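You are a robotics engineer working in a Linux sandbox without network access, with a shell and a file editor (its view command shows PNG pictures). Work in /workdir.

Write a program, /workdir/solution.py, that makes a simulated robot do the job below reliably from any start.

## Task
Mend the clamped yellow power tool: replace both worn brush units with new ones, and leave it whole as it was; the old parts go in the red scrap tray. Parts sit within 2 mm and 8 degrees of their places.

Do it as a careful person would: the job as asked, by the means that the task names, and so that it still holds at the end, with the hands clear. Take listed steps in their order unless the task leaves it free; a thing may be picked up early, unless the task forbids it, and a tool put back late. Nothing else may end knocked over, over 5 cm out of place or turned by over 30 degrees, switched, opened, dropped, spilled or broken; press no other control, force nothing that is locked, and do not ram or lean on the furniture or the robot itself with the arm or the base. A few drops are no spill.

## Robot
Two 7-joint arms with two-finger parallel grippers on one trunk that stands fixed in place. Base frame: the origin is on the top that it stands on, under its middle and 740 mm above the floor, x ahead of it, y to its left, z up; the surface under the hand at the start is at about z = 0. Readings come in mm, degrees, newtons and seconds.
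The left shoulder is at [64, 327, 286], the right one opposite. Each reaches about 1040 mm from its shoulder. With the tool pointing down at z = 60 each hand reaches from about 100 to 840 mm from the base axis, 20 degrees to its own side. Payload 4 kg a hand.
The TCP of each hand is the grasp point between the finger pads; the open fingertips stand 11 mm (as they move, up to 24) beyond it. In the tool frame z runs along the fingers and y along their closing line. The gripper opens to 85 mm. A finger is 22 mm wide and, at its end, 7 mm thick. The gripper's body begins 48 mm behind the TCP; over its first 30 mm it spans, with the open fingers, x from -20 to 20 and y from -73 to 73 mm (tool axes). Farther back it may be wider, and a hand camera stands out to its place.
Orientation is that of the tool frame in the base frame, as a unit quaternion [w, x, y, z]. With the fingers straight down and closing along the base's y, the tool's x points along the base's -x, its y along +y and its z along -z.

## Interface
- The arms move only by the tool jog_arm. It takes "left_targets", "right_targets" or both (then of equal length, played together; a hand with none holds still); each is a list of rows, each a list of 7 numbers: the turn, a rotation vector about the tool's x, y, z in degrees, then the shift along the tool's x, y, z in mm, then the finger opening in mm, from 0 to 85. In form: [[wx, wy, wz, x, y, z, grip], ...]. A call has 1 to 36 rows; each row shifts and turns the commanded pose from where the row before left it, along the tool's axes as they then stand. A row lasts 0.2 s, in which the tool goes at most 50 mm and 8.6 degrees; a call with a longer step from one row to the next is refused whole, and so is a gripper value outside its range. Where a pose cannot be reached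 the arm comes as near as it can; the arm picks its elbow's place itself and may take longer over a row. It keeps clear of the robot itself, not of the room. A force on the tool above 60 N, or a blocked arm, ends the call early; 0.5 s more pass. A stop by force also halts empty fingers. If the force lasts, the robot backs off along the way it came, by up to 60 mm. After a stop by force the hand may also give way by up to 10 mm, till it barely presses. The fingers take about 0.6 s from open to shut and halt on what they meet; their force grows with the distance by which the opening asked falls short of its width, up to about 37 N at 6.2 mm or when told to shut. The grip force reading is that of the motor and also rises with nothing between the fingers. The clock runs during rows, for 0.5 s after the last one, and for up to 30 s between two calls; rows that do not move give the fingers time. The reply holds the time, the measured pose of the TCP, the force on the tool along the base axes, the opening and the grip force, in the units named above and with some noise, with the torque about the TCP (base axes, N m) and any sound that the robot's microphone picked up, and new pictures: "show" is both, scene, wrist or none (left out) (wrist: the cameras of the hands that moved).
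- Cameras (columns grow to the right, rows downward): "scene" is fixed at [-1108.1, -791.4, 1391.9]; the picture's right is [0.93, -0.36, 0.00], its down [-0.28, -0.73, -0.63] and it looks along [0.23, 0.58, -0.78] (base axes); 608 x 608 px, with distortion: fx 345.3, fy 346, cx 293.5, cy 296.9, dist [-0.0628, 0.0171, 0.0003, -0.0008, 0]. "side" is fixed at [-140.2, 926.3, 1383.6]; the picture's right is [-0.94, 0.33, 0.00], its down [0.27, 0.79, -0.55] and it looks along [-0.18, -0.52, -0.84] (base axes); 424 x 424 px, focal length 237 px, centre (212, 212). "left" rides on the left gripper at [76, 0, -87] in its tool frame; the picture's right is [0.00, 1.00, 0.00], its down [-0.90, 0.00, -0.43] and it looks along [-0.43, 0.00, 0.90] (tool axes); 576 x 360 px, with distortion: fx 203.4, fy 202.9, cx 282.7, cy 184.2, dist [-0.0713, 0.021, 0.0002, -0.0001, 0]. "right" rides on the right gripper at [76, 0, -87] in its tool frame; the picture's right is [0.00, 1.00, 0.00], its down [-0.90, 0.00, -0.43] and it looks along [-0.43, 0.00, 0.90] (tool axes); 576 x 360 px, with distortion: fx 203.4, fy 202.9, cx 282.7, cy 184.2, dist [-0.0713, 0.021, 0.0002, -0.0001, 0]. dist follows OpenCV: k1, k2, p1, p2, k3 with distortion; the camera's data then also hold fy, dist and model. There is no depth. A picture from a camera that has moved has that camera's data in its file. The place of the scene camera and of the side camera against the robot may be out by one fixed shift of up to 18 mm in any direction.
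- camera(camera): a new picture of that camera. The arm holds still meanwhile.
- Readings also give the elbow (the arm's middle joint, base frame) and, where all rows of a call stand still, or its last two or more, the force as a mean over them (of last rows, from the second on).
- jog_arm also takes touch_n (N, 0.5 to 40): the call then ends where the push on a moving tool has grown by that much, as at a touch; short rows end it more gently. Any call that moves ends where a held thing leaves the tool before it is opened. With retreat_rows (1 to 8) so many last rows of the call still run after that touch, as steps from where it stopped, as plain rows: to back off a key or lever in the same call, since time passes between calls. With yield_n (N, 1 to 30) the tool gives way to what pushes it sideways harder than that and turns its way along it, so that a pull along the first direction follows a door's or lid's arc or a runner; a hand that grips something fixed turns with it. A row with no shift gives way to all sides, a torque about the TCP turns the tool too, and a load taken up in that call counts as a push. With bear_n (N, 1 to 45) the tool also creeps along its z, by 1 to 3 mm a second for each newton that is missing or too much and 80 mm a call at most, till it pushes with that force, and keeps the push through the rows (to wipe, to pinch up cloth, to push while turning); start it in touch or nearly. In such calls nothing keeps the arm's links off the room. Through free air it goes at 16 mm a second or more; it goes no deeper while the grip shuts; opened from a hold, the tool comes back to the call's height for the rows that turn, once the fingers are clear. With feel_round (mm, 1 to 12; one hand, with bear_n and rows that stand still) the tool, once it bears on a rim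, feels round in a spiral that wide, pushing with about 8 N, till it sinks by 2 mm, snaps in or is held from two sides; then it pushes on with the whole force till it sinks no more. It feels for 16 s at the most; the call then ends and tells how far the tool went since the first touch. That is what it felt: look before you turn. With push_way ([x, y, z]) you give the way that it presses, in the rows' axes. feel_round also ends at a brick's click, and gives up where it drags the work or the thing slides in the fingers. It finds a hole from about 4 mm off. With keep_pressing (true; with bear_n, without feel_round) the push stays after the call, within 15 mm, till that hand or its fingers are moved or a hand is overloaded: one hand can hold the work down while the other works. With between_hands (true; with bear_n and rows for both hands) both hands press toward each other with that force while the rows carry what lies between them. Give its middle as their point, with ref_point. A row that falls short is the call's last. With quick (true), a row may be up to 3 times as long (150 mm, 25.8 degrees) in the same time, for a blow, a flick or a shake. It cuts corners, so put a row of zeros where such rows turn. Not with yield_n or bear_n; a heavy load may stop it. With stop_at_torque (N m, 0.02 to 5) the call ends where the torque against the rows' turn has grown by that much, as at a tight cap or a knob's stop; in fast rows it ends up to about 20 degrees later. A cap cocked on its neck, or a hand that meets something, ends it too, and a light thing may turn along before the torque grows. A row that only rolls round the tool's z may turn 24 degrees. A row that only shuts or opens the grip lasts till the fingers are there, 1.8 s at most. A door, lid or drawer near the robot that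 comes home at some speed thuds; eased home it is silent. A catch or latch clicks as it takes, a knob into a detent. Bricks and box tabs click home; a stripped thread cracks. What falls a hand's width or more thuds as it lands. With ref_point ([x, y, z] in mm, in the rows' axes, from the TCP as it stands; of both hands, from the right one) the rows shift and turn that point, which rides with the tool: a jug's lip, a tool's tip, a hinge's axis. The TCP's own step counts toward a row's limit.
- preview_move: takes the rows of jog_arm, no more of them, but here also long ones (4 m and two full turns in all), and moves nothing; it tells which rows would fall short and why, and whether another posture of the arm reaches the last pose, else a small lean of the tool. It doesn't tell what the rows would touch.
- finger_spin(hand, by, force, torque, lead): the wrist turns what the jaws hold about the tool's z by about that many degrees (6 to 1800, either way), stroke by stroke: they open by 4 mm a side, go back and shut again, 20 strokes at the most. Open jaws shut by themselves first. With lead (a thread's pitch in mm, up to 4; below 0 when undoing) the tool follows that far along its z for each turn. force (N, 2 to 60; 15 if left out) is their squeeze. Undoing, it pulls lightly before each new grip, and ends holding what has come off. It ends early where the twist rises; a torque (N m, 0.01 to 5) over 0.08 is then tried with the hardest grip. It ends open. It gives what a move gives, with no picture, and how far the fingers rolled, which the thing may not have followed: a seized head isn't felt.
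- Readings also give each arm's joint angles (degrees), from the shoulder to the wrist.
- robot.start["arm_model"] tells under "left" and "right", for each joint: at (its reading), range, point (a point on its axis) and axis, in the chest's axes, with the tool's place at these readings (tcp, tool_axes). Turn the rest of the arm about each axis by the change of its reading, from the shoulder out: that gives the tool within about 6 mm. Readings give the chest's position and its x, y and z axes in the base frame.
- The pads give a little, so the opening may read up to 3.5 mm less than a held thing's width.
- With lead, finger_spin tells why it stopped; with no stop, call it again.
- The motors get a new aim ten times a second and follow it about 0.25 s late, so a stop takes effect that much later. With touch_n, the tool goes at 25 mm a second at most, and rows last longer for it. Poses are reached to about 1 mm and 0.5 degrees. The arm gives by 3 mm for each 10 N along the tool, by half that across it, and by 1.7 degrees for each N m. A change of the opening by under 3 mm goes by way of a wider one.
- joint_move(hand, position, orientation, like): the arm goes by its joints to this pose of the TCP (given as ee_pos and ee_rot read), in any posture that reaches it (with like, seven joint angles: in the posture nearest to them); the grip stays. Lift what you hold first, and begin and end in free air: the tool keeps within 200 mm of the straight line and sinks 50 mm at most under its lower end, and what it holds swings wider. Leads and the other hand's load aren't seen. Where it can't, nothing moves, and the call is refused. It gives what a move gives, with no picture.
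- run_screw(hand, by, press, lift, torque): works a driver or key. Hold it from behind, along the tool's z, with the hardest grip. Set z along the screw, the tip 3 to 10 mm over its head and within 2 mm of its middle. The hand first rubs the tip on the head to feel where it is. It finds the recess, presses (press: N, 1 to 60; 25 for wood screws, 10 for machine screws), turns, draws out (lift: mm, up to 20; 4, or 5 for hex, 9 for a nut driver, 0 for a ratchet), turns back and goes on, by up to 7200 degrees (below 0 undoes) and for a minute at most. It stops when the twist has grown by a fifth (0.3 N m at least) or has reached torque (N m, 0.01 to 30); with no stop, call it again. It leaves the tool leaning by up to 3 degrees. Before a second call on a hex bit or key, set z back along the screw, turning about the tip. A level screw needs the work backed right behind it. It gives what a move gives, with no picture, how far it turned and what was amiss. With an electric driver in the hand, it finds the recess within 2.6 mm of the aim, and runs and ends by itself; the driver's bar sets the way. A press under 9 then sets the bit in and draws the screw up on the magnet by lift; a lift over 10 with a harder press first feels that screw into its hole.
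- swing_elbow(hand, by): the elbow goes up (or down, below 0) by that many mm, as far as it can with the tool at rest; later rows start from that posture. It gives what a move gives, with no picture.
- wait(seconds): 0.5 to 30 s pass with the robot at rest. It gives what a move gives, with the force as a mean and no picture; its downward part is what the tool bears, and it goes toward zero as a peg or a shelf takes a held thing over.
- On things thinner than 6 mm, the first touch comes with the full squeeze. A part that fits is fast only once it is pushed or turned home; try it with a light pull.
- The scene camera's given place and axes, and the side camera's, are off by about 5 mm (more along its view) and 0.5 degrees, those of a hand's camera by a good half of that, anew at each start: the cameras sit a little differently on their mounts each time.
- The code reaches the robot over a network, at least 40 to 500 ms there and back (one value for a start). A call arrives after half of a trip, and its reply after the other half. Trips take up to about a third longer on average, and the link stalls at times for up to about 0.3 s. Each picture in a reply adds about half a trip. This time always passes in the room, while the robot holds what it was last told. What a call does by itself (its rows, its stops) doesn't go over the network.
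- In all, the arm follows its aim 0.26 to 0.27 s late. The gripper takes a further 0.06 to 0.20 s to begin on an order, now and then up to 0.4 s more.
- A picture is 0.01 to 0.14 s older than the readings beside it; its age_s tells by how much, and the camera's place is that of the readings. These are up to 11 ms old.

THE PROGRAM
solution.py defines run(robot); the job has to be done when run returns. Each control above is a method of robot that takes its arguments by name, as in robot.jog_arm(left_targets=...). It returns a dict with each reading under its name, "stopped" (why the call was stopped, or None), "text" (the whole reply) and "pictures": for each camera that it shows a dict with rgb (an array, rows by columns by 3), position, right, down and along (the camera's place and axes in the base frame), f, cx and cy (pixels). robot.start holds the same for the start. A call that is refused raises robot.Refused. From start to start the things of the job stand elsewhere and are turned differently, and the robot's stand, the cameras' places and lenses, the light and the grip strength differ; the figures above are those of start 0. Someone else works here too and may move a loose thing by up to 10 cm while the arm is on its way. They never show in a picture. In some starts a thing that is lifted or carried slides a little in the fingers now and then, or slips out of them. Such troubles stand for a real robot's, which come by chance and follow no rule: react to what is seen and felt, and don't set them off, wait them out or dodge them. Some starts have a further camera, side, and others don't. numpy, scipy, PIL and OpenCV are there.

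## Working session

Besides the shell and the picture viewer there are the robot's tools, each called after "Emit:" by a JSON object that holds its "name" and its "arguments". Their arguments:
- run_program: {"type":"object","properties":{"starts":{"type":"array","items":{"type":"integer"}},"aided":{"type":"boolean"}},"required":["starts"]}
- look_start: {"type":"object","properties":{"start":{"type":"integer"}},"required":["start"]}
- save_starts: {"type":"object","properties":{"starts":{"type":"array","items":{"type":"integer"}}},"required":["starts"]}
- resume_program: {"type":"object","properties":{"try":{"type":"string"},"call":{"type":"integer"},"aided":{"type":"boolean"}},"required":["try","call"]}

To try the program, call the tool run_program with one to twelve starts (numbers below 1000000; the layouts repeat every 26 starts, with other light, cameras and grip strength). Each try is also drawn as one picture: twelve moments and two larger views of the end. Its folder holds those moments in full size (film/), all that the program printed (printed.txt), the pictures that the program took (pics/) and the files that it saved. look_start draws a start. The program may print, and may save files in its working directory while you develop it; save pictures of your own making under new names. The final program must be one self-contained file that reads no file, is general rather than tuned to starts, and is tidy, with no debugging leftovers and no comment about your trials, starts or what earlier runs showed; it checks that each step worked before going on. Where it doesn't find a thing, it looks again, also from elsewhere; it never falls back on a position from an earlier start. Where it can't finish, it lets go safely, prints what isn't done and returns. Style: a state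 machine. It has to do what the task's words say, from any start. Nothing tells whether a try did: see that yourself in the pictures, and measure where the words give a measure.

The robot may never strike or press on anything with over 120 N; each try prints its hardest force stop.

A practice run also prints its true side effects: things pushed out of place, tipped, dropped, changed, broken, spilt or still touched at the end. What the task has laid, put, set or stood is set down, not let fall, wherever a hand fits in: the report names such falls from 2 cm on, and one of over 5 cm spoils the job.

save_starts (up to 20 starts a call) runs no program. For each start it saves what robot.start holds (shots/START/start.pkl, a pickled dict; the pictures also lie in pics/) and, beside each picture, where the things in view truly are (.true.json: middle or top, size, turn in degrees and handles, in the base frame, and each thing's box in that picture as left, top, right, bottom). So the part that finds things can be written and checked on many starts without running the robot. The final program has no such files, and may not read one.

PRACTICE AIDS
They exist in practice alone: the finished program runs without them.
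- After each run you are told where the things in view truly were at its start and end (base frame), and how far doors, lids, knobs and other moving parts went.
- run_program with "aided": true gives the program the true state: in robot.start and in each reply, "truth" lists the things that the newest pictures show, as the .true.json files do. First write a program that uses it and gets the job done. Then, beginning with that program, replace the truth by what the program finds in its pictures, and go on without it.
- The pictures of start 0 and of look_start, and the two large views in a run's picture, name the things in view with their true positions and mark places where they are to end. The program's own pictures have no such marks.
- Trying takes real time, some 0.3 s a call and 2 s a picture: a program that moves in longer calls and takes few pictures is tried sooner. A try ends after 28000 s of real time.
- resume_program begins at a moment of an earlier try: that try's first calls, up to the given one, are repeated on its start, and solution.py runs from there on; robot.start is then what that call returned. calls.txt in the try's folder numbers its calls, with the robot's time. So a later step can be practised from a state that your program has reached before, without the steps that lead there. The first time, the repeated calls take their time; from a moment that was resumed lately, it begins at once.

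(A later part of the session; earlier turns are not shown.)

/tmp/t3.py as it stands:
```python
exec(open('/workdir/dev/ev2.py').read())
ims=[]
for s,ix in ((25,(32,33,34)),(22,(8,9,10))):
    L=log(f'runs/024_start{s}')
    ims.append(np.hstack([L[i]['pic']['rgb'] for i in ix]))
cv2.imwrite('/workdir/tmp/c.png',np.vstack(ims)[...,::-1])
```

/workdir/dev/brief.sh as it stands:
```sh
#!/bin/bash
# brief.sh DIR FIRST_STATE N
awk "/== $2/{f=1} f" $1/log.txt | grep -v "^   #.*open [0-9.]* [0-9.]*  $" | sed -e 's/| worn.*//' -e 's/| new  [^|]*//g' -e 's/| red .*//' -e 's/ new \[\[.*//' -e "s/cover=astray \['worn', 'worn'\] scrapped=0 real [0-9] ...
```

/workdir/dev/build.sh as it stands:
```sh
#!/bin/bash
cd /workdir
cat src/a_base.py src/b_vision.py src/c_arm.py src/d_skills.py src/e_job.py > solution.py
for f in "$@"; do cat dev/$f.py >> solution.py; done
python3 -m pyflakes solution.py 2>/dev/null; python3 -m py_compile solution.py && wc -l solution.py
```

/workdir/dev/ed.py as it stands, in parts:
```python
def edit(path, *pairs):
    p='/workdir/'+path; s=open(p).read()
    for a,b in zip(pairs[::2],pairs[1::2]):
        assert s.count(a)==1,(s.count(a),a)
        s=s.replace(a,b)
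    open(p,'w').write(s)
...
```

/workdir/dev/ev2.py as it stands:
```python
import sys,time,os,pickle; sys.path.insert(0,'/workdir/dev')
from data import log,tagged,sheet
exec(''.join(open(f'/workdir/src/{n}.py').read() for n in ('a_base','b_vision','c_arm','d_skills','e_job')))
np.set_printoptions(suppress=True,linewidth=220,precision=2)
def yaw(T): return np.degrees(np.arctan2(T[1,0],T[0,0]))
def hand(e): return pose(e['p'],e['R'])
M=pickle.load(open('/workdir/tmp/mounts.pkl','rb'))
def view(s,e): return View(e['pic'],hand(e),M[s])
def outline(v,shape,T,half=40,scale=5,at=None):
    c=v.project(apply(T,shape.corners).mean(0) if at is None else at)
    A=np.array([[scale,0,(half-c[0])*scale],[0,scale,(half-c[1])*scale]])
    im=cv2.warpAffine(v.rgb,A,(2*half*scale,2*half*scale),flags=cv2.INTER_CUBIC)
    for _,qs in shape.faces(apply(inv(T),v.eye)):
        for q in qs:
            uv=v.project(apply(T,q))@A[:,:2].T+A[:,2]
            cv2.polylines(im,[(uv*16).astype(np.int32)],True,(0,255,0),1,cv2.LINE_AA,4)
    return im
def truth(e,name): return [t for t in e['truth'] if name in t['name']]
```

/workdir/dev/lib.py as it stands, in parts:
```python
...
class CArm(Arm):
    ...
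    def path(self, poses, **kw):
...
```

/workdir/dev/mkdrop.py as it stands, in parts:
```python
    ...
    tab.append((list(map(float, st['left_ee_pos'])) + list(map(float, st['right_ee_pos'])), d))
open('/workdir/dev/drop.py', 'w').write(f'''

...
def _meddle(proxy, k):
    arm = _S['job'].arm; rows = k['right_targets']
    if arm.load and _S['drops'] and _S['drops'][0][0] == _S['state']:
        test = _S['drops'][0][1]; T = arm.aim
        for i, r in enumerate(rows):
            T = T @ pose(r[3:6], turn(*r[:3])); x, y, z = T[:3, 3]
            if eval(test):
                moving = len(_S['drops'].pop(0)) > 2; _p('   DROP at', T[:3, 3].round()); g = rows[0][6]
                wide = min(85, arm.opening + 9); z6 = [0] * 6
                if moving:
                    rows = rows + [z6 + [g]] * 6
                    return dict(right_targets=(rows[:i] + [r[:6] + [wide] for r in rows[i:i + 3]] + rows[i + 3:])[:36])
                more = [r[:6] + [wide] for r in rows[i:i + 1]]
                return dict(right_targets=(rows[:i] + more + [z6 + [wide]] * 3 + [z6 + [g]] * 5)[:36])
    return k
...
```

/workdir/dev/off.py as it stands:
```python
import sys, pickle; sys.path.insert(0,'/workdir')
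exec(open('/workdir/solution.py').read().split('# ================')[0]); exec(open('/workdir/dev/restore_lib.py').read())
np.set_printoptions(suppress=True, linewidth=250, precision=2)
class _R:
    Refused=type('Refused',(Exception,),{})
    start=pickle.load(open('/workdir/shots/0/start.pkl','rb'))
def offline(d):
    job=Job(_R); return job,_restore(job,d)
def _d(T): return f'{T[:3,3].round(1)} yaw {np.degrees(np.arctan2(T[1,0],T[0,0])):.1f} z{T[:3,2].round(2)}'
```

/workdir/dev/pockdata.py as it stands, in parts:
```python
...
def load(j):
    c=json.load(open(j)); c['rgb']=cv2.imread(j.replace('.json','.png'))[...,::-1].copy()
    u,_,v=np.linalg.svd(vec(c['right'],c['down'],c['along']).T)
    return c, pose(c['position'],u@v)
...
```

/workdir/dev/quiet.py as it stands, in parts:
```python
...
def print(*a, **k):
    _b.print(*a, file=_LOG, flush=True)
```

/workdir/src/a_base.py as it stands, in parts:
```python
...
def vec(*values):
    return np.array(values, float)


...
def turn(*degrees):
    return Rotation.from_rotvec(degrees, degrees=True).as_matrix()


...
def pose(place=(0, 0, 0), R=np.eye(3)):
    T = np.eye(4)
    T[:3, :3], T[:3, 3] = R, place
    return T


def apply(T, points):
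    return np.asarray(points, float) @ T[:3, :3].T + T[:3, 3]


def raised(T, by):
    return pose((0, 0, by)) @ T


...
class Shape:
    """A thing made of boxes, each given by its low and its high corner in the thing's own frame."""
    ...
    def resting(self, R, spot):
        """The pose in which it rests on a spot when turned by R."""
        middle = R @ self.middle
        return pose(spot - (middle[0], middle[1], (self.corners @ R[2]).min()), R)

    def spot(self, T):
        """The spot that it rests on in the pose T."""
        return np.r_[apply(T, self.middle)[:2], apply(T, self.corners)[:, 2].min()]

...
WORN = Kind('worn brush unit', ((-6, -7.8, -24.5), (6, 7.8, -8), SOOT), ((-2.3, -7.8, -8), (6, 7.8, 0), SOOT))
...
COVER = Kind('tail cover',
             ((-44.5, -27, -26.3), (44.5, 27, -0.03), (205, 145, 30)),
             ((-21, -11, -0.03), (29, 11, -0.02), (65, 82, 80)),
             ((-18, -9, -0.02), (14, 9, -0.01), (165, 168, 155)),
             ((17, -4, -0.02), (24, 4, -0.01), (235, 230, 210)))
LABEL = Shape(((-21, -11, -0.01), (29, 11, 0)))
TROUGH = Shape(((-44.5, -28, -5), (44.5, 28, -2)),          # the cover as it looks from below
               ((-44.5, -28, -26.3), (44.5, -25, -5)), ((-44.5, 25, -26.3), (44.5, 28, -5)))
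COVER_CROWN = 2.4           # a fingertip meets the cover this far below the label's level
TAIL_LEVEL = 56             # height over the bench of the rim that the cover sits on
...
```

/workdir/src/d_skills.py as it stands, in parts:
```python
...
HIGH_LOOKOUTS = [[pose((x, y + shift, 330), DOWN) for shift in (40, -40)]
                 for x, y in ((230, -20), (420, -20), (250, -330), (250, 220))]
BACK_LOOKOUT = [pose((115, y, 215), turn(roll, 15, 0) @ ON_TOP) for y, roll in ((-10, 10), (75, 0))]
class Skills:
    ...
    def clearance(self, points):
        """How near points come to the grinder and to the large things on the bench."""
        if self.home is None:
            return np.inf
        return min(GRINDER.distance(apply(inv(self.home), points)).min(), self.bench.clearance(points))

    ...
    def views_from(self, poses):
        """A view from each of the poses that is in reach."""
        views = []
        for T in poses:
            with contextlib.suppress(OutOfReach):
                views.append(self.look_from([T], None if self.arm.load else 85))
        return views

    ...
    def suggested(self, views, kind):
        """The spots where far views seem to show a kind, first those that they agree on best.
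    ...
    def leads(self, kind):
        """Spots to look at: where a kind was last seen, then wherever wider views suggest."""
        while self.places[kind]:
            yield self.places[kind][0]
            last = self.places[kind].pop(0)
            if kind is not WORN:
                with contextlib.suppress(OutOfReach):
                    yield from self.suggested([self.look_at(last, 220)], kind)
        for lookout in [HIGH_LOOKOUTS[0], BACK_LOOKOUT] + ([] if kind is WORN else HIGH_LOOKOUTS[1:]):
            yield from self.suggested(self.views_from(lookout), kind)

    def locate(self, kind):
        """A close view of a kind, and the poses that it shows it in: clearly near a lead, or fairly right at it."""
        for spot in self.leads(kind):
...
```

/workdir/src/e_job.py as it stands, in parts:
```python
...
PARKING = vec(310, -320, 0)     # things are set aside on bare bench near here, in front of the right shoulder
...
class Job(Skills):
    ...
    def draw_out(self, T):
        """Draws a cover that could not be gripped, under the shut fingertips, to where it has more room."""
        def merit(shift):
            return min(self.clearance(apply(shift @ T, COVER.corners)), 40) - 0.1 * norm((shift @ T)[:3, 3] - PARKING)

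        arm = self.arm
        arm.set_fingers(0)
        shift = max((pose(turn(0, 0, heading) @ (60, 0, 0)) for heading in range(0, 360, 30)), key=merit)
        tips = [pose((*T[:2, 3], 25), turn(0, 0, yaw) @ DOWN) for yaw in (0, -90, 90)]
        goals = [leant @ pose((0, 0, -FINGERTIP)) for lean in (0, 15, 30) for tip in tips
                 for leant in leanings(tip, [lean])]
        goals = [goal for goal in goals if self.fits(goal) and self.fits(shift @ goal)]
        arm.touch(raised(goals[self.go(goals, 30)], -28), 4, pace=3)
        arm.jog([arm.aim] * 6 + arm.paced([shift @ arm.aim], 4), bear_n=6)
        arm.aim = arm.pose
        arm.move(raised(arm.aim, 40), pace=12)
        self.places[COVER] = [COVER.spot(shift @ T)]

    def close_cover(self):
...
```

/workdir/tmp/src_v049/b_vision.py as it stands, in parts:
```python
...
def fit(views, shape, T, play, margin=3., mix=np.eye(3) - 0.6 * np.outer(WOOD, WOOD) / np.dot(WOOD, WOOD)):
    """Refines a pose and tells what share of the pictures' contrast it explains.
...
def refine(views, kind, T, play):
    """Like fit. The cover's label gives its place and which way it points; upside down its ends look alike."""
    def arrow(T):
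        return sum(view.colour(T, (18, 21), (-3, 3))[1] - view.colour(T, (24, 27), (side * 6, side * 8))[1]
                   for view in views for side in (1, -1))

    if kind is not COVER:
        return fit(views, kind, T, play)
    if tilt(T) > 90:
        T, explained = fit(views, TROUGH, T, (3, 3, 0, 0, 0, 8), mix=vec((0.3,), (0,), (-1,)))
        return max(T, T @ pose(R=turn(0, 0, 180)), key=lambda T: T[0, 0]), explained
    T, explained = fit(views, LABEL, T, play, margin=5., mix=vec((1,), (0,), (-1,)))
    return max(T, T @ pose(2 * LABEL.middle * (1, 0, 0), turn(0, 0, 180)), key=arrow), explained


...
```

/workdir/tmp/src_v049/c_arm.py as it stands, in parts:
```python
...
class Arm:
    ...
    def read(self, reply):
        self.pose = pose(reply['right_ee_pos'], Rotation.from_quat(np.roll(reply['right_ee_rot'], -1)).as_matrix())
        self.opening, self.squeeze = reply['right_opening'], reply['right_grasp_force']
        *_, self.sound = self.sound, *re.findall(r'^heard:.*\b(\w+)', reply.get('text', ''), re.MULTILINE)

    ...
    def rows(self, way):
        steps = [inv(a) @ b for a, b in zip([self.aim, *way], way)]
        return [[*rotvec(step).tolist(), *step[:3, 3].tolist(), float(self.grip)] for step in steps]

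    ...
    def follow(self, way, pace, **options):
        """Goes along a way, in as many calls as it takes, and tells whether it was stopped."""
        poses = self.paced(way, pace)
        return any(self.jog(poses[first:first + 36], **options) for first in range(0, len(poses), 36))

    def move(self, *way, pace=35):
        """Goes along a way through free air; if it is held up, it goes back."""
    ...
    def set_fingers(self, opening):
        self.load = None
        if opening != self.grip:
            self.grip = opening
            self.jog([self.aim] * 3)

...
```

```bash
cd /workdir; cat > tmp/t3e.py <<'E'
src=open('/workdir/tmp/t3.py').read()
exec(src.split('OLD=TROUGH')[0])
S=Shape(((-42,-27,-3),(45,27,0)),((-45,-30,-27),(45,-27,-3)),((-45,27,-27),(45,30,-3)),((-45,-27,-27),(-42,27,-3)))
for margin,mix in ((3,(0.3,0,-1)),(7,(0.3,0,-1)),(12,(0.3,0,-1)),(7,(0.4,0,-1))):
    E=[]
    for d,i,v,c,y in data:
        rs=[fit([v],S,COVER.resting(turn(0,0,y+fl+3)@turn(180,0,0),c*(1,1,0)+(2,-2,0)),(3,3,0,0,0,8),margin=margin,mix=np.array(mix)[:,None]) for fl in (0,180)]
        T,e=max(rs,key=lambda r:r[1]); E.append([e,*(T[:3,:3].T@(T[:3,3]-c))[:2],(np.degrees(np.arctan2(T[1,0],T[0,0]))-y+90)%180-90])
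    E=np.array(E); print(margin,mix,np.sort(E[:,0])[:6],E.mean(0),E.std(0),abs(E).max(0),flush=True)
E
timeout 570 python3 tmp/t3e.py
```

```text
3 (0.3, 0, -1) [0.54 0.54 0.56 0.58 0.59 0.61] [ 0.74 -1.18  0.01  0.18] [0.1  1.6  1.41 0.69] [0.91 5.34 4.08 3.4 ]
7 (0.3, 0, -1) [0.61 0.63 0.64 0.68 0.68 0.69] [ 0.8  -0.5  -0.23  0.23] [0.09 1.32 1.24 0.66] [0.94 4.6  3.41 3.21]
12 (0.3, 0, -1) [0.63 0.69 0.71 0.71 0.72 0.74] [ 0.83 -0.28 -0.39  0.28] [0.08 1.03 1.16 0.68] [0.95 3.39 3.53 3.15]
7 (0.4, 0, -1) [0.64 0.68 0.73 0.75 0.75 0.76] [ 0.83 -0.53 -0.31  0.22] [0.07 1.17 1.16 0.61] [0.93 3.39 3.11 2.58]
```

```bash
cd /workdir; python3 - <<'E'
import sys; sys.path.insert(0,'/workdir/dev')
from ed import *
edit('src/a_base.py',
'''TROUGH = Shape(((-44.5, -28, -5), (44.5, 28, -2)),          # the cover as it looks from below
               ((-44.5, -28, -26.3), (44.5, -25, -5)), ((-44.5, 25, -26.3), (44.5, 28, -5)))
''',
'''TROUGH = Shape(((-42, -27, -3), (45, 27, 0)), ((-45, -27, -27), (-42, 27, -3)),     # the cover as seen from below
               ((-45, -30, -27), (45, -27, -3)), ((-45, 27, -27), (45, 30, -3)))
''')
edit('src/b_vision.py',
'''    """Like fit. The cover's label gives its place and which way it points; upside down its ends look alike."""
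''',
'''    """Like fit. The cover's label gives its place and which way it points; upside down its ends aren't told apart."""
''',
'''        T, explained = fit(views, TROUGH, T, (3, 3, 0, 0, 0, 8), mix=vec((0.3,), (0,), (-1,)))
        return max(T, T @ pose(R=turn(0, 0, 180)), key=lambda T: T[0, 0]), explained
''',
'''        T, explained = max((fit(views, TROUGH, way, (3, 3, 0, 0, 0, 8), margin=9., mix=vec((0.4,), (0,), (-1,)))
                            for way in (T, T @ pose(R=turn(0, 0, 180)))), key=lambda result: result[1])
        return max(T, T @ pose(R=turn(0, 0, 180)), key=lambda T: T[0, 0] + T[1, 0]), explained
''')
edit('src/d_skills.py',
'''        for lookout in [HIGH_LOOKOUTS[0], BACK_LOOKOUT] + ([] if kind is WORN else HIGH_LOOKOUTS[1:]):
            yield from self.suggested(self.views_from(lookout), kind)
''',
'''        for lookout in [HIGH_LOOKOUTS[0], BACK_LOOKOUT] + ([] if kind is WORN else HIGH_LOOKOUTS[1:]):
            yield from self.suggested(self.views_from(lookout), kind)
        if kind is COVER:
            yield COVER.spot(self.home)
''')
edit('src/e_job.py',
'''            return min(self.clearance(apply(shift @ T, COVER.corners)), 40) - 0.1 * norm((shift @ T)[:3, 3] - PARKING)

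        arm = self.arm
        arm.set_fingers(0)
        shift = max((pose(turn(0, 0, heading) @ (60, 0, 0)) for heading in range(0, 360, 30)), key=merit)
''',
'''            room = [min(self.clearance(apply(T, COVER.corners) + share * shift), 40) for share in (0.3, 0.6, 1)]
            return np.mean(room) - 0.1 * norm(T[:3, 3] + shift - PARKING)

        arm = self.arm
        arm.set_fingers(0)
        shift = pose(max((turn(0, 0, heading) @ (60, 0, 0) for heading in range(0, 360, 15)), key=merit))
''',
'''        arm.move(raised(arm.aim, 40), pace=12)
        self.places[COVER] = [COVER.spot(shift @ T)]
''',
'''        arm.follow([raised(arm.aim, 40)], 12)
        self.places[COVER] = [COVER.spot(shift @ T)]
''')
edit('dev/mkdrop.py',
'''+ rows[i + 3:])[:36])''','''+ [z6 + [g]] * 6)[:36])''')
E
python3 dev/mkdrop.py "{0:[('set_aside','y<0',1)],12:[('set_aside','y<-15',1)],13:[('set_aside','y<-30',1)],14:[('set_aside','y<-50',1)],15:[('set_aside','y<-70',1)],16:[('set_aside','y<-100',1)],6:[('set_aside','y<-10')],17:[('set_aside','y<-30')],8:[('set_aside','y<-45')],9:[('set_aside','y<-60')],18:[('set_aside','y<0')],19:[('set_aside','y<-135')]}" stop; dev/build.sh trace drop
```

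```text
1337 solution.py
```

Emit:
{"name": "run_program", "arguments": {"starts": [0,12,13,14,15,16,6,17,8,9,18,19], "aided": true}}

```text
start 0: the program ran to its end; ended at 237 s after 123 calls; force stops 0; side effects: none; picture: runs/053_start0/film.png
truly, at the start (base frame, mm): tail cover middle [151.0, 5.0, 68.0], turned -90.0 degrees; scrap tray top [31.0, -210.0, 4.0], turned -93.0 degrees; grinder leaflet middle [421.0, 223.0, 133.0], turned -103.0 degrees; loose mains plug middle [427.0, -160.0, 12.0], turned -90.0 degrees; black mains lead middle [377.0, -194.0, 8.0]
truly, at the end (base frame, mm): new brush unit middle [32.0, 125.0, 17.0], turned -80.0 degrees; new brush unit middle [24.0, 168.0, 17.0], turned -72.0 degrees; tail cover middle [318.0, -326.0, 12.0], turned -90.0 degrees; worn brush unit middle [168.0, 17.0, 59.0], turned -90.0 degrees; worn brush unit middle [134.0, 17.0, 59.0], turned 90.0 degrees; scrap tray top [31.0, -210.0, 4.0], turned -93.0 degrees; grinder leaflet middle [421.0, 223.0, 133.0], turned -103.0 degrees; spares tray middle [29.0, 147.0, 4.0], turned -76.0 degrees; black mains lead middle [377.0, -194.0, 8.0]; loose mains plug middle [427.0, -160.0, 12.0], turned -90.0 degrees; red scrap tray middle [31.0, -210.0, 11.0], turned -93.0 degrees
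set_aside: the tail cover has left the fingers
Not done: 2 worn unit(s) not in the scrap tray; 2 new unit(s) not seated; the cover is not shut

start 12: the program ran to its end; ended at 260 s after 131 calls; force stops 0; side effects: none; picture: runs/053_start12/film.png
truly, at the start (base frame, mm): tail cover middle [151.0, 5.0, 68.0], turned -90.0 degrees; scrap tray top [31.0, -210.0, 4.0], turned -93.0 degrees; grinder leaflet middle [430.0, 238.0, 133.0], turned -107.0 degrees; loose mains plug middle [427.0, -160.0, 12.0], turned -90.0 degrees; black mains lead middle [377.0, -194.0, 8.0]
truly, at the end (base frame, mm): new brush unit middle [21.0, 197.0, 17.0], turned -99.0 degrees; tail cover middle [294.0, -324.0, 12.0], turned -90.0 degrees; worn brush unit middle [168.0, 17.0, 59.0], turned -90.0 degrees; worn brush unit middle [134.0, 17.0, 59.0], turned 90.0 degrees; scrap tray top [31.0, -210.0, 4.0], turned -93.0 degrees; grinder leaflet middle [430.0, 238.0, 133.0], turned -107.0 degrees; black mains lead middle [377.0, -194.0, 8.0]; loose mains plug middle [427.0, -160.0, 12.0], turned -90.0 degrees; spares tray middle [16.0, 175.0, 4.0], turned -103.0 degrees; red scrap tray middle [31.0, -210.0, 11.0], turned -93.0 degrees
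set_aside: the tail cover has left the fingers
Not done: 2 worn unit(s) not in the scrap tray; 2 new unit(s) not seated; the cover is not shut

start 13: the program ran to its end; ended at 330 s after 163 calls; force stops 0; side effects: none; picture: runs/053_start13/film.png
truly, at the start (base frame, mm): tail cover middle [151.0, 5.0, 68.0], turned -90.0 degrees; scrap tray top [31.0, -210.0, 4.0], turned -93.0 degrees; grinder leaflet middle [406.0, 200.0, 133.0], turned -102.0 degrees; loose mains plug middle [427.0, -160.0, 12.0], turned -90.0 degrees; black mains lead middle [377.0, -194.0, 8.0]
truly, at the end (base frame, mm): new brush unit middle [13.0, 115.0, 17.0], turned -98.0 degrees; new brush unit middle [19.0, 159.0, 17.0], turned -90.0 degrees; tail cover middle [319.0, -325.0, 12.0], turned -90.0 degrees; worn brush unit middle [169.0, 17.0, 59.0], turned -90.0 degrees; worn brush unit middle [134.0, 17.0, 59.0], turned 90.0 degrees; scrap tray top [31.0, -210.0, 4.0], turned -93.0 degrees; grinder leaflet middle [408.0, 202.0, 133.0], turned -101.0 degrees; spares tray middle [17.0, 137.0, 4.0], turned -94.0 degrees; black mains lead middle [377.0, -194.0, 8.0]; loose mains plug middle [427.0, -160.0, 12.0], turned -90.0 degrees; red scrap tray middle [31.0, -210.0, 11.0], turned -93.0 degrees
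set_aside: the tail cover has left the fingers
fetch_cover: the fingers met something on their way to the tail cover
Not done: 2 worn unit(s) not in the scrap tray; 2 new unit(s) not seated; the cover is not shut

start 14: the program ran to its end; ended at 171 s after 73 calls; force stops 0; side effects: none; picture: runs/053_start14/film.png
truly, at the start (base frame, mm): tail cover middle [151.0, 5.0, 68.0], turned -90.0 degrees; scrap tray top [31.0, -210.0, 4.0], turned -93.0 degrees; grinder leaflet middle [468.0, 214.0, 133.0], turned -95.0 degrees; loose mains plug middle [427.0, -160.0, 12.0], turned -90.0 degrees; black mains lead middle [377.0, -194.0, 8.0]
truly, at the end (base frame, mm): new brush unit middle [21.0, 217.0, 17.0], turned -111.0 degrees; tail cover middle [318.0, -325.0, 12.0], turned -90.0 degrees; worn brush unit middle [168.0, 17.0, 59.0], turned -90.0 degrees; worn brush unit middle [134.0, 17.0, 59.0], turned 90.0 degrees; scrap tray top [31.0, -210.0, 4.0], turned -93.0 degrees; grinder leaflet middle [468.0, 214.0, 133.0], turned -95.0 degrees; black mains lead middle [377.0, -194.0, 8.0]; loose mains plug middle [427.0, -160.0, 12.0], turned -90.0 degrees; spares tray middle [12.0, 197.0, 4.0], turned -115.0 degrees; red scrap tray middle [31.0, -210.0, 11.0], turned -93.0 degrees
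set_aside: the tail cover has left the fingers
Not done: 2 worn unit(s) not in the scrap tray; 2 new unit(s) not seated; the cover is not shut

start 15: the program ran to its end; ended at 234 s after 122 calls; force stops 0; side effects: none; picture: runs/053_start15/film.png
truly, at the start (base frame, mm): tail cover middle [151.0, 5.0, 68.0], turned -90.0 degrees; scrap tray top [31.0, -210.0, 4.0], turned -93.0 degrees; grinder leaflet middle [346.0, 200.0, 133.0], turned -77.0 degrees; loose mains plug middle [427.0, -160.0, 12.0], turned -90.0 degrees; black mains lead middle [377.0, -194.0, 8.0]
truly, at the end (base frame, mm): tail cover middle [317.0, -324.0, 12.0], turned -90.0 degrees; worn brush unit middle [168.0, 17.0, 59.0], turned -90.0 degrees; worn brush unit middle [134.0, 17.0, 59.0], turned 90.0 degrees; scrap tray top [31.0, -210.0, 4.0], turned -93.0 degrees; grinder leaflet middle [346.0, 200.0, 133.0], turned -77.0 degrees; spares tray middle [4.0, 127.0, 4.0], turned -77.0 degrees; black mains lead middle [377.0, -194.0, 8.0]; loose mains plug middle [427.0, -160.0, 12.0], turned -90.0 degrees; red scrap tray middle [31.0, -210.0, 11.0], turned -93.0 degrees
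set_aside: the tail cover has left the fingers
Not done: 2 worn unit(s) not in the scrap tray; 2 new unit(s) not seated; the cover is not shut

start 16: the program ran to its end; ended at 143 s after 83 calls; force stops 0; side effects: none; picture: runs/053_start16/film.png
truly, at the start (base frame, mm): tail cover middle [151.0, 5.0, 68.0], turned -90.0 degrees; scrap tray top [31.0, -210.0, 4.0], turned -93.0 degrees; grinder leaflet middle [492.0, 189.0, 133.0], turned -92.0 degrees; loose mains plug middle [427.0, -160.0, 12.0], turned -90.0 degrees; black mains lead middle [377.0, -194.0, 8.0]
truly, at the end (base frame, mm): new brush unit middle [12.0, 144.0, 17.0], turned -101.0 degrees; new brush unit middle [20.0, 187.0, 17.0], turned -93.0 degrees; tail cover middle [324.0, -326.0, 12.0], turned -91.0 degrees; worn brush unit middle [168.0, 17.0, 59.0], turned -90.0 degrees; worn brush unit middle [134.0, 17.0, 59.0], turned 90.0 degrees; scrap tray top [31.0, -210.0, 4.0], turned -93.0 degrees; grinder leaflet middle [492.0, 189.0, 133.0], turned -92.0 degrees; black mains lead middle [377.0, -194.0, 8.0]; spares tray middle [17.0, 166.0, 4.0], turned -97.0 degrees; loose mains plug middle [427.0, -160.0, 12.0], turned -90.0 degrees; red scrap tray middle [31.0, -210.0, 11.0], turned -93.0 degrees
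set_aside: the tail cover has left the fingers
Not done: 2 worn unit(s) not in the scrap tray; 2 new unit(s) not seated; the cover is not shut

start 6: the program ran to its end; ended at 352 s after 156 calls; force stops 0; side effects: none; picture: runs/053_start6/film.png
truly, at the start (base frame, mm): tail cover middle [151.0, 5.0, 68.0], turned -90.0 degrees; scrap tray top [31.0, -210.0, 4.0], turned -93.0 degrees; grinder leaflet middle [367.0, 96.0, 133.0], turned -90.0 degrees; loose mains plug middle [427.0, -160.0, 12.0], turned -90.0 degrees; black mains lead middle [377.0, -194.0, 8.0]
truly, at the end (base frame, mm): new brush unit middle [27.0, 116.0, 17.0], turned -70.0 degrees; new brush unit middle [13.0, 157.0, 17.0], turned -62.0 degrees; tail cover middle [342.0, -347.0, 12.0], turned 91.0 degrees; worn brush unit middle [168.0, 17.0, 59.0], turned -90.0 degrees; worn brush unit middle [133.0, 17.0, 59.0], turned 90.0 degrees; scrap tray top [31.0, -210.0, 4.0], turned -93.0 degrees; grinder leaflet middle [367.0, 96.0, 133.0], turned -90.0 degrees; spares tray middle [21.0, 137.0, 4.0], turned -66.0 degrees; black mains lead middle [377.0, -194.0, 8.0]; loose mains plug middle [427.0, -160.0, 12.0], turned -90.0 degrees; red scrap tray middle [31.0, -210.0, 11.0], turned -93.0 degrees
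set_aside: the tail cover has left the fingers
fetch_cover: the fingers met something on their way to the tail cover
set_aside: the tail cover has left the fingers
Not done: 2 worn unit(s) not in the scrap tray; 2 new unit(s) not seated; the cover is not shut

start 17: the program ran to its end; ended at 290 s after 132 calls; force stops 0; side effects: none; picture: runs/053_start17/film.png
truly, at the start (base frame, mm): tail cover middle [151.0, 5.0, 68.0], turned -90.0 degrees; scrap tray top [31.0, -210.0, 4.0], turned -93.0 degrees; loose mains plug middle [427.0, -160.0, 12.0], turned -90.0 degrees; grinder leaflet middle [368.0, 242.0, 133.0], turned -90.0 degrees; black mains lead middle [377.0, -194.0, 8.0]; stator middle [208.0, 645.0, 33.0], turned -90.0 degrees; motor leaflet middle [435.0, 830.0, 133.0], turned -90.0 degrees
truly, at the end (base frame, mm): new brush unit middle [22.0, 156.0, 17.0], turned -97.0 degrees; new brush unit middle [28.0, 200.0, 17.0], turned -89.0 degrees; tail cover middle [318.0, -323.0, 12.0], turned -90.0 degrees; worn brush unit middle [168.0, 17.0, 59.0], turned -90.0 degrees; worn brush unit middle [134.0, 17.0, 59.0], turned 90.0 degrees; scrap tray top [31.0, -210.0, 4.0], turned -93.0 degrees; grinder leaflet middle [368.0, 242.0, 133.0], turned -90.0 degrees; black mains lead middle [377.0, -194.0, 8.0]; loose mains plug middle [427.0, -160.0, 12.0], turned -90.0 degrees; spares tray middle [26.0, 178.0, 4.0], turned -93.0 degrees; stator middle [208.0, 645.0, 33.0], turned -90.0 degrees; motor leaflet middle [435.0, 830.0, 133.0], turned -90.0 degrees; red scrap tray middle [31.0, -210.0, 11.0], turned -93.0 degrees
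set_aside: the tail cover has left the fingers
Not done: 2 worn unit(s) not in the scrap tray; 2 new unit(s) not seated; the cover is not shut

start 8: the program ran to its end; ended at 249 s after 123 calls; force stops 0; side effects: none; picture: runs/053_start8/film.png
truly, at the start (base frame, mm): tail cover middle [151.0, 5.0, 68.0], turned -90.0 degrees; scrap tray top [31.0, -210.0, 4.0], turned -93.0 degrees; motor leaflet middle [435.0, 830.0, 133.0], turned -90.0 degrees; grinder leaflet middle [434.0, 112.0, 133.0], turned -81.0 degrees; stator middle [208.0, 645.0, 33.0], turned -90.0 degrees; loose mains plug middle [427.0, -160.0, 12.0], turned -90.0 degrees; black mains lead middle [377.0, -194.0, 8.0]
truly, at the end (base frame, mm): new brush unit middle [20.0, 176.0, 17.0], turned -63.0 degrees; tail cover middle [294.0, -324.0, 12.0], turned -90.0 degrees; worn brush unit middle [168.0, 17.0, 59.0], turned -90.0 degrees; worn brush unit middle [134.0, 17.0, 59.0], turned 90.0 degrees; scrap tray top [31.0, -210.0, 4.0], turned -93.0 degrees; grinder leaflet middle [434.0, 112.0, 133.0], turned -81.0 degrees; motor leaflet middle [435.0, 830.0, 133.0], turned -90.0 degrees; stator middle [208.0, 645.0, 33.0], turned -90.0 degrees; black mains lead middle [377.0, -194.0, 8.0]; loose mains plug middle [427.0, -160.0, 12.0], turned -90.0 degrees; spares tray middle [12.0, 196.0, 4.0], turned -59.0 degrees; red scrap tray middle [31.0, -210.0, 11.0], turned -93.0 degrees
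set_aside: the tail cover has left the fingers
Not done: 2 worn unit(s) not in the scrap tray; 2 new unit(s) not seated; the cover is not shut

start 9: the program ran to its end; ended at 282 s after 122 calls; force stops 0; side effects: none; picture: runs/053_start9/film.png
truly, at the start (base frame, mm): tail cover middle [151.0, 5.0, 68.0], turned -90.0 degrees; scrap tray top [31.0, -210.0, 4.0], turned -93.0 degrees; grinder leaflet middle [452.0, 107.0, 133.0], turned -97.0 degrees; motor leaflet middle [435.0, 830.0, 133.0], turned -90.0 degrees; loose mains plug middle [427.0, -160.0, 12.0], turned -90.0 degrees; black mains lead middle [377.0, -194.0, 8.0]; stator middle [208.0, 645.0, 33.0], turned -90.0 degrees
truly, at the end (base frame, mm): new brush unit middle [15.0, 179.0, 17.0], turned -101.0 degrees; tail cover middle [294.0, -324.0, 12.0], turned -90.0 degrees; worn brush unit middle [168.0, 17.0, 59.0], turned -90.0 degrees; worn brush unit middle [134.0, 17.0, 59.0], turned 90.0 degrees; scrap tray top [31.0, -210.0, 4.0], turned -93.0 degrees; grinder leaflet middle [452.0, 107.0, 133.0], turned -97.0 degrees; motor leaflet middle [435.0, 830.0, 133.0], turned -90.0 degrees; stator middle [208.0, 645.0, 33.0], turned -90.0 degrees; black mains lead middle [377.0, -194.0, 8.0]; loose mains plug middle [427.0, -160.0, 12.0], turned -90.0 degrees; spares tray middle [9.0, 158.0, 4.0], turned -105.0 degrees; red scrap tray middle [31.0, -210.0, 11.0], turned -93.0 degrees
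set_aside: the tail cover has left the fingers
Not done: 2 worn unit(s) not in the scrap tray; 2 new unit(s) not seated; the cover is not shut

start 18: the program ran to its end; ended at 142 s after 76 calls; force stops 0; side effects: none; picture: runs/053_start18/film.png
truly, at the start (base frame, mm): tail cover middle [151.0, 5.0, 68.0], turned -90.0 degrees; scrap tray top [31.0, -210.0, 4.0], turned -93.0 degrees; grinder leaflet middle [436.0, 204.0, 133.0], turned -83.0 degrees; loose mains plug middle [427.0, -160.0, 12.0], turned -90.0 degrees; black mains lead middle [377.0, -194.0, 8.0]
truly, at the end (base frame, mm): new brush unit middle [17.0, 195.0, 17.0], turned -99.0 degrees; tail cover middle [317.0, -326.0, 12.0], turned -90.0 degrees; worn brush unit middle [168.0, 17.0, 59.0], turned -90.0 degrees; worn brush unit middle [134.0, 17.0, 59.0], turned 90.0 degrees; scrap tray top [31.0, -210.0, 4.0], turned -93.0 degrees; grinder leaflet middle [436.0, 204.0, 133.0], turned -83.0 degrees; black mains lead middle [377.0, -194.0, 8.0]; loose mains plug middle [427.0, -160.0, 12.0], turned -90.0 degrees; spares tray middle [12.0, 173.0, 4.0], turned -103.0 degrees; red scrap tray middle [31.0, -210.0, 11.0], turned -93.0 degrees
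set_aside: the tail cover has left the fingers
Not done: 2 worn unit(s) not in the scrap tray; 2 new unit(s) not seated; the cover is not shut

start 19: the program ran to its end; ended at 146 s after 77 calls; force stops 0; side effects: none; picture: runs/053_start19/film.png
truly, at the start (base frame, mm): tail cover middle [151.0, 5.0, 68.0], turned -90.0 degrees; scrap tray top [31.0, -210.0, 4.0], turned -93.0 degrees; grinder leaflet middle [359.0, 122.0, 133.0], turned -91.0 degrees; loose mains plug middle [427.0, -160.0, 12.0], turned -90.0 degrees; black mains lead middle [377.0, -194.0, 8.0]
truly, at the end (base frame, mm): new brush unit middle [22.0, 170.0, 17.0], turned -67.0 degrees; tail cover middle [319.0, -326.0, 12.0], turned -179.0 degrees; worn brush unit middle [168.0, 17.0, 59.0], turned -90.0 degrees; worn brush unit middle [134.0, 17.0, 59.0], turned 90.0 degrees; scrap tray top [31.0, -210.0, 4.0], turned -93.0 degrees; grinder leaflet middle [359.0, 122.0, 133.0], turned -91.0 degrees; black mains lead middle [377.0, -194.0, 8.0]; loose mains plug middle [427.0, -160.0, 12.0], turned -90.0 degrees; spares tray middle [15.0, 191.0, 4.0], turned -63.0 degrees; red scrap tray middle [31.0, -210.0, 11.0], turned -93.0 degrees
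set_aside: the tail cover has left the fingers
Not done: 2 worn unit(s) not in the scrap tray; 2 new unit(s) not seated; the cover is not shut
```

```bash
cd /workdir; awk '/== take_again/{f=1} f' runs/053_start6/log.txt | sed -e 's/| worn.*//' -e 's/| red .*//' | head -50 | cut -c1-190; echo; dev/brief.sh runs/053_start13 set_aside 32
```

```text
== take_again cover=astray ['worn', 'worn'] scrapped=0 real 296 tail[[366,-396]] new [[14,155],[121,-202],[37,111]] scra[[30,-207]]
   #106 t240 n6  [ 364.7 -395.3  110.5] yaw 90.2 z[ 0. -0. -1.] f [0.6, -0.1, -0.2] open 74.2 0.1  
   #107 t242 n3  [ 364.7 -395.3  110.4] yaw 90.2 z[ 0. -0. -1.] f [0.1, 0.0, 0.4] open 71.9 0.1  
   #108 t249 n28  [ 365.8 -386.   109.4] yaw -89.7 z[ 0.   -0.71 -0.71] f [-0.2, 0.2, 1.0] open 71.9 0.1  
   #109 t252 n15 {'touch_n': 8} [ 365.7 -385.    44.1] yaw -89.5 z[ 0.   -0.71 -0.71] f [-0.3, 0.9, -0.3] open 71.9 0.1  
   #110 t255 n7 {'touch_n': 4} [ 365.9 -386.9   23.8] yaw -89.6 z[-0.   -0.71 -0.71] f [0.2, 0.4, -0.1] open 71.9 0.0  
   #111 t257 n3  [ 365.7 -386.7   23.7] yaw -90.1 z[ 0.   -0.71 -0.71] f [-0.6, -0.3, 0.3] open 58.2 20.9  
   #112 t258 n2  [ 365.7 -386.7   23.7] yaw -90.1 z[ 0.   -0.71 -0.71] f [-0.7, 0.0, -0.3] open 58.2 21.1  
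   #113 t260 n5  [ 365.7 -386.6   37.6] yaw -90.2 z[ 0.   -0.71 -0.71] f [-0.5, 0.6, -0.3] open 58.2 21.2  
== set_aside cover=astray ['worn', 'worn'] scrapped=0 real 316 new [[14,155],[121,-202],[37,111]] scra[[30,-207]]
      previews refused 1 right hand would fall short: row 16, 17, 18, 19 (row 16: joint 2, 6, 7 at its end (1 is at the shoulder); short by 2.0 mm and 9.0 degrees; another posture of th
   #116 t263 n7  [ 366.6 -385.   110.4] yaw -90.2 z[ 0.   -0.71 -0.71] f [0.8, 0.1, -0.1] open 58.2 21.3  
   #117 t269 n27  [ 365.7 -386.7  109.7] yaw 82.7 z[ 0.   -0.71 -0.71] f [-0.1, 0.3, 0.8] open 41.9 0.0 stopped in row 25 (right hand): the held 
== fetch_cover cover=astray ['worn', 'worn'] scrapped=0 real 326 tail[[366,-397]] new [[14,155],[121,-202],[37,111]] scra[[30,-207]]
   #119 t274 n18  [ 400.1 -396.6  109.9] yaw -179.5 z[-0. -0. -1.] f [-0.4, 0.3, -0.7] open 41.9 0.0  
   #120 t276 n5 {'touch_n': 8} [ 400.7 -396.8   95.2] yaw -179.7 z[-0. -0. -1.] f [1.4, 0.4, 0.7] open 41.9 0.1  
   look 19 | tail [426.0, -334.0, 12.0] y76.0 t0
      match tail cover 
      match tail cover 
   #123 t280 n8  [ 400.1 -398.   220.3] yaw -179.7 z[-0. -0. -1.] f [0.5, 0.0, 0.5] open 41.9 0.1  
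   look 20 | tail [426.0, -334.0, 12.0] y76.0 t0
      scan tail cover 0.70 [ 423. -335.]
      suggested tail cover [ 423. -335.]
   #126 t284 n7  [ 459.1 -334.9  219.2] yaw 179.8 z[-0.  0. -1.] f [-0.5, 0.3, 0.6] open 41.9 0.1  
   #127 t290 n27 {'touch_n': 8} [ 459.9 -334.1   95.8] yaw 179.8 z[-0.  0. -1.] f [-0.3, -0.2, -0.4] open 41.9 0.1  
   look 21 | tail [426.0, -334.0, 12.0] y76.0 t0
      match tail cover 0.84 [ 423.4 -335.2   26.3] yaw -105.0 z[0. 0. 1.]
      previews refused 1 right hand would fall short: row 19 (row 19: joint 6, 7 at its end (1 is at the shoulder); short by 35.0 mm and 1.0 degrees; another posture of the arm reaches 
   #131 t293 n4  [ 459.5 -335.1  110.8] yaw 179.8 z[-0.  0. -1.] f [0.1, 0.0, 0.2] open 41.9 0.2  
   #132 t295 n3  [ 459.3 -335.   110.6] yaw 179.8 z[-0.  0. -1.] f [0.1, -0.3, 0.0] open 71.8 0.0  
   #133 t303 n36  [ 423.5 -334.9  110.2] yaw -101.0 z[ 0.01  0.01 -1.  ] f [0.6, 0.3, 0.1] open 71.8 0.1  
   #134 t305 n4  [ 423.6 -335.6  110.6] yaw -105.1 z[ 0.  0. -1.] f [0.0, 0.3, -0.7] open 71.8 0.1  
   #135 t308 n10 {'touch_n': 8} [ 422.9 -335.1   66.4] yaw -105.0 z[-0.  0. -1.] f [-0.5, -0.9, 0.6] open 71.8 0.0  
   look 22 | tail [426.0, -334.0, 12.0] y76.0 t0
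      match tail cover 0.81 [ 423.4 -335.2   26.3] yaw -100.0 z[0. 0. 1.]
      fit 2v [ 425.5 -334.9   25.8] yaw -104.4 z[0. 0. 1.] q 0.98 moved [-0.7  2.  -0.5]
   #137 t310 n2  [ 425.9 -334.    66.7] yaw -104.5 z[ 0.  0. -1.] f [-0.9, -0.3, 0.1] open 71.8 0.2  
   #138 t314 n13 {'touch_n': 4} [ 426.  -334.8   23.4] yaw -104.5 z[ 0.  0. -1.] f [0.7, 1.0, 0.3] open 71.8 0.1  
   look 23 | tail [426.0, -334.0, 12.0] y76.0 t0
      fit 1v [ 425.2 -335.3   25.8] yaw -104.3 z[0. 0. 1.] q 0.96 moved [ 0.4 -0.2  0. ]
   #140 t316 n3  [ 426.1 -334.6   23.5] yaw -104.5 z[ 0.  0. -1.] f [-0.3, 0.0, 0.5] open 58.2 21.2  
   #141 t317 n2  [ 426.1 -334.6   23.5] yaw -104.5 z[ 0.  0. -1.] f [0.3, 0.1, 0.3] open 58.2 21.5  
   #142 t319 n5  [ 425.7 -334.3   36.8] yaw -104.5 z[ 0.  0. -1.] f [-0.3, -0.5, 0.7] open 58.2 20.5  
== set_aside cover=astray ['worn', 'worn'] scrapped=0 real 373 new [[14,155],[121,-202],[37,111]] scra[[30,-207]]
   #144 t322 n7  [ 425.6 -335.1  110.4] yaw -104.5 z[ 0.  0. -1.] f [0.3, 0.2, 0.2] open 58.2 21.0  
   #145 t324 n7  [ 341.8 -347.6  110.8] yaw -90.0 z[ 0.  0. -1.] f [0.3, -0.8, -0.6] open 58.2 21.0  
   #146 t328 n12 {'touch_n': 8} [ 341.8 -346.9   59.2] yaw -89.5 z[ 0. -0. -1.] f [-0.9, -0.2, -1.0] open 58.2 21.1  
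   #147 t331 n20 {'touch_n': 3} [ 341.2 -347.4   23.3] yaw -89.6 z[ 0.  0. -1.] f [-1.2, 0.3, 0.3] open 58.2 21.2 stopped in row 14 (right hand): the forc 
   #148 t334 n3  [ 341.4 -347.4   23.3] yaw -89.5 z[ 0.  0. -1.] f [0.3, -0.8, -0.2] open 74.1 0.0  
   #149 t336 n6  [ 342.2 -347.6   53.7] yaw -89.5 z[ 0.  0. -1.] f [-1.0, -0.5, 0.4] open 74.1 0.2  

== set_aside 
   DROP at [179. -50. 128.]
== fetch_cover  tail[[207,-105]]
   look 10 | tail [249.0, -18.0, 12.0] y-73.0 t180 
      match tail cover 
      match tail cover 
   look 11 | tail [249.0, -18.0, 12.0] y-73.0 t180 
      scan tail cover 0.60 [251. -21.]
      suggested tail cover [251. -21.]
   look 12 | tail [249.0, -18.0, 12.0] y-73.0 t180 
      match tail cover 0.78 [250.6 -21.5  -0. ] yaw -75.0 z[-0. -0. -1.]
   look 13 | tail [249.0, -18.0, 12.0] y-73.0 t180 
      match tail cover 0.67 [250.6 -21.5  -0. ] yaw 110.0 z[ 0.  0. -1.]
      fit 2v [247.2 -18.7  -0. ] yaw 106.8 z[ 0.  0. -1.] q 0.76 moved [ 3.7 -2.3  0. ]
      fit 2v [246.6 -18.3  -0. ] yaw -73.1 z[ 0.  0. -1.] q 0.72 moved [-4.3  2.7  0. ]
   look 14 | tail [249.0, -18.0, 12.0] y-73.0 t180 
      match tail cover 0.60 [247.2 -18.7  -0. ] yaw 110.0 z[ 0.  0. -1.]
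      fit 2v [247.5 -19.4  -0. ] yaw 106.9 z[ 0.  0. -1.] q 0.75 moved [-0.8  0.   0. ]
      fit 2v [246.9 -17.2  -0. ] yaw -73.1 z[ 0.  0. -1.] q 0.76 moved [-1.6 -0.2  0. ]
   #70 t136 n13 {'touch_n': 4} [246.3 -16.7  36.2] yaw -73.3 z[ 0.  0. -1.] f [-1.2, 0.4, 1.8] open 72.0 0.3 stopped in row 12 (right hand): the forc 
== fetch_cover  tail[[251,-21]]
   look 15 | tail [249.0, -18.0, 12.0] y-73.0 t180 
      match tail cover 0.78 [250.6 -21.5  -0. ] yaw -75.0 z[-0. -0. -1.]
   look 16 | tail [249.0, -18.0, 12.0] y-73.0 t180 
      match tail cover 0.78 [250.6 -21.5  -0. ] yaw -70.0 z[-0. -0. -1.]
      fit 2v [246.3 -17.7  -0. ] yaw -73.0 z[-0. -0. -1.] q 0.82 moved [-5.   2.8  0. ]
      fit 2v [247. -20.  -0.] yaw 106.9 z[-0. -0. -1.] q 0.83 moved [ 2.7 -2.9  0. ]
      previews refused 1 right hand would fall short: row 17 (row 17: the arm would meet the robot's body; short by 3.0 mm and 1.0 degrees; another posture of the arm reaches the last p
   #82 t160 n20 {'touch_n': 4} [251.4 -25.6  27.9] yaw -179.0 z[-0.18  0.18 -0.97] f [-0.3, -0.8, 1.2] open 0.1 25.9 stopped in row 19 (right hand): the forc 
== fetch_cover  tail[[277,-72]]
   look 17 | tail [277.0, -68.0, 12.0] y-73.0 t180 
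      match tail cover 0.69 [277.  -71.9  -0. ] yaw 105.0 z[ 0.  0. -1.]
```

```bash
cd /workdir; rm -rf tmp/src_v053; cp -r src tmp/src_v053; cat > dev/mkcast.py <<'E'
"""usage: mkcast.py "{start: (r, g, b, blur, noise)}" -> dev/cast.py: the hand's pictures are degraded further"""
import sys, pickle
D = eval(sys.argv[1]); tab = []
for s, d in D.items():
    st = pickle.load(open(f'/workdir/shots/{s}/start.pkl', 'rb'))
    tab.append((list(map(float, st['left_ee_pos'])) + list(map(float, st['right_ee_pos'])), d))
open('/workdir/dev/cast.py', 'w').write(f'''

_CASTS = {tab!r}
def _setup(job):
    proxy = job.arm.robot; st = proxy.start; key = vec(*st['left_ee_pos'], *st['right_ee_pos'])
    best = min(_CASTS, key=lambda d: norm(key - d[0]))
    if norm(key - best[0]) > 1: return
    *gain, blur, noise = best[1]; _p('cast', best[1]); print('cast', best[1]); real = proxy.camera; rng = np.random.default_rng(0)
    def camera(**k):
        rep = real(**k); pic = rep['pictures']['right']; im = pic['rgb'].astype(np.float32)
        if blur: im = cv2.GaussianBlur(im, None, blur)
        pic['rgb'] = np.clip(im * gain + rng.normal(0, noise, im.shape), 0, 255).astype(np.uint8)
        return rep
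    proxy.camera = camera
''')
E
python3 dev/mkcast.py "{600001:(1.12,1,0.8,0,0),600002:(0.85,1,1.2,0,0),600003:(0.62,0.62,0.62,0,2),600004:(1.35,1.35,1.35,0,0),600005:(1,1,1,0.8,0),600006:(1,1,1,0,6),600007:(0.8,0.7,0.55,0.5,3),600008:(1.1,1.25,1.45,0.5,3),600009:(0.92,1.1,0.92,0,0),600010:(1.08,0.9,1.08,0,0)}"; dev/build.sh trace cast
```

```text
1326 solution.py
```

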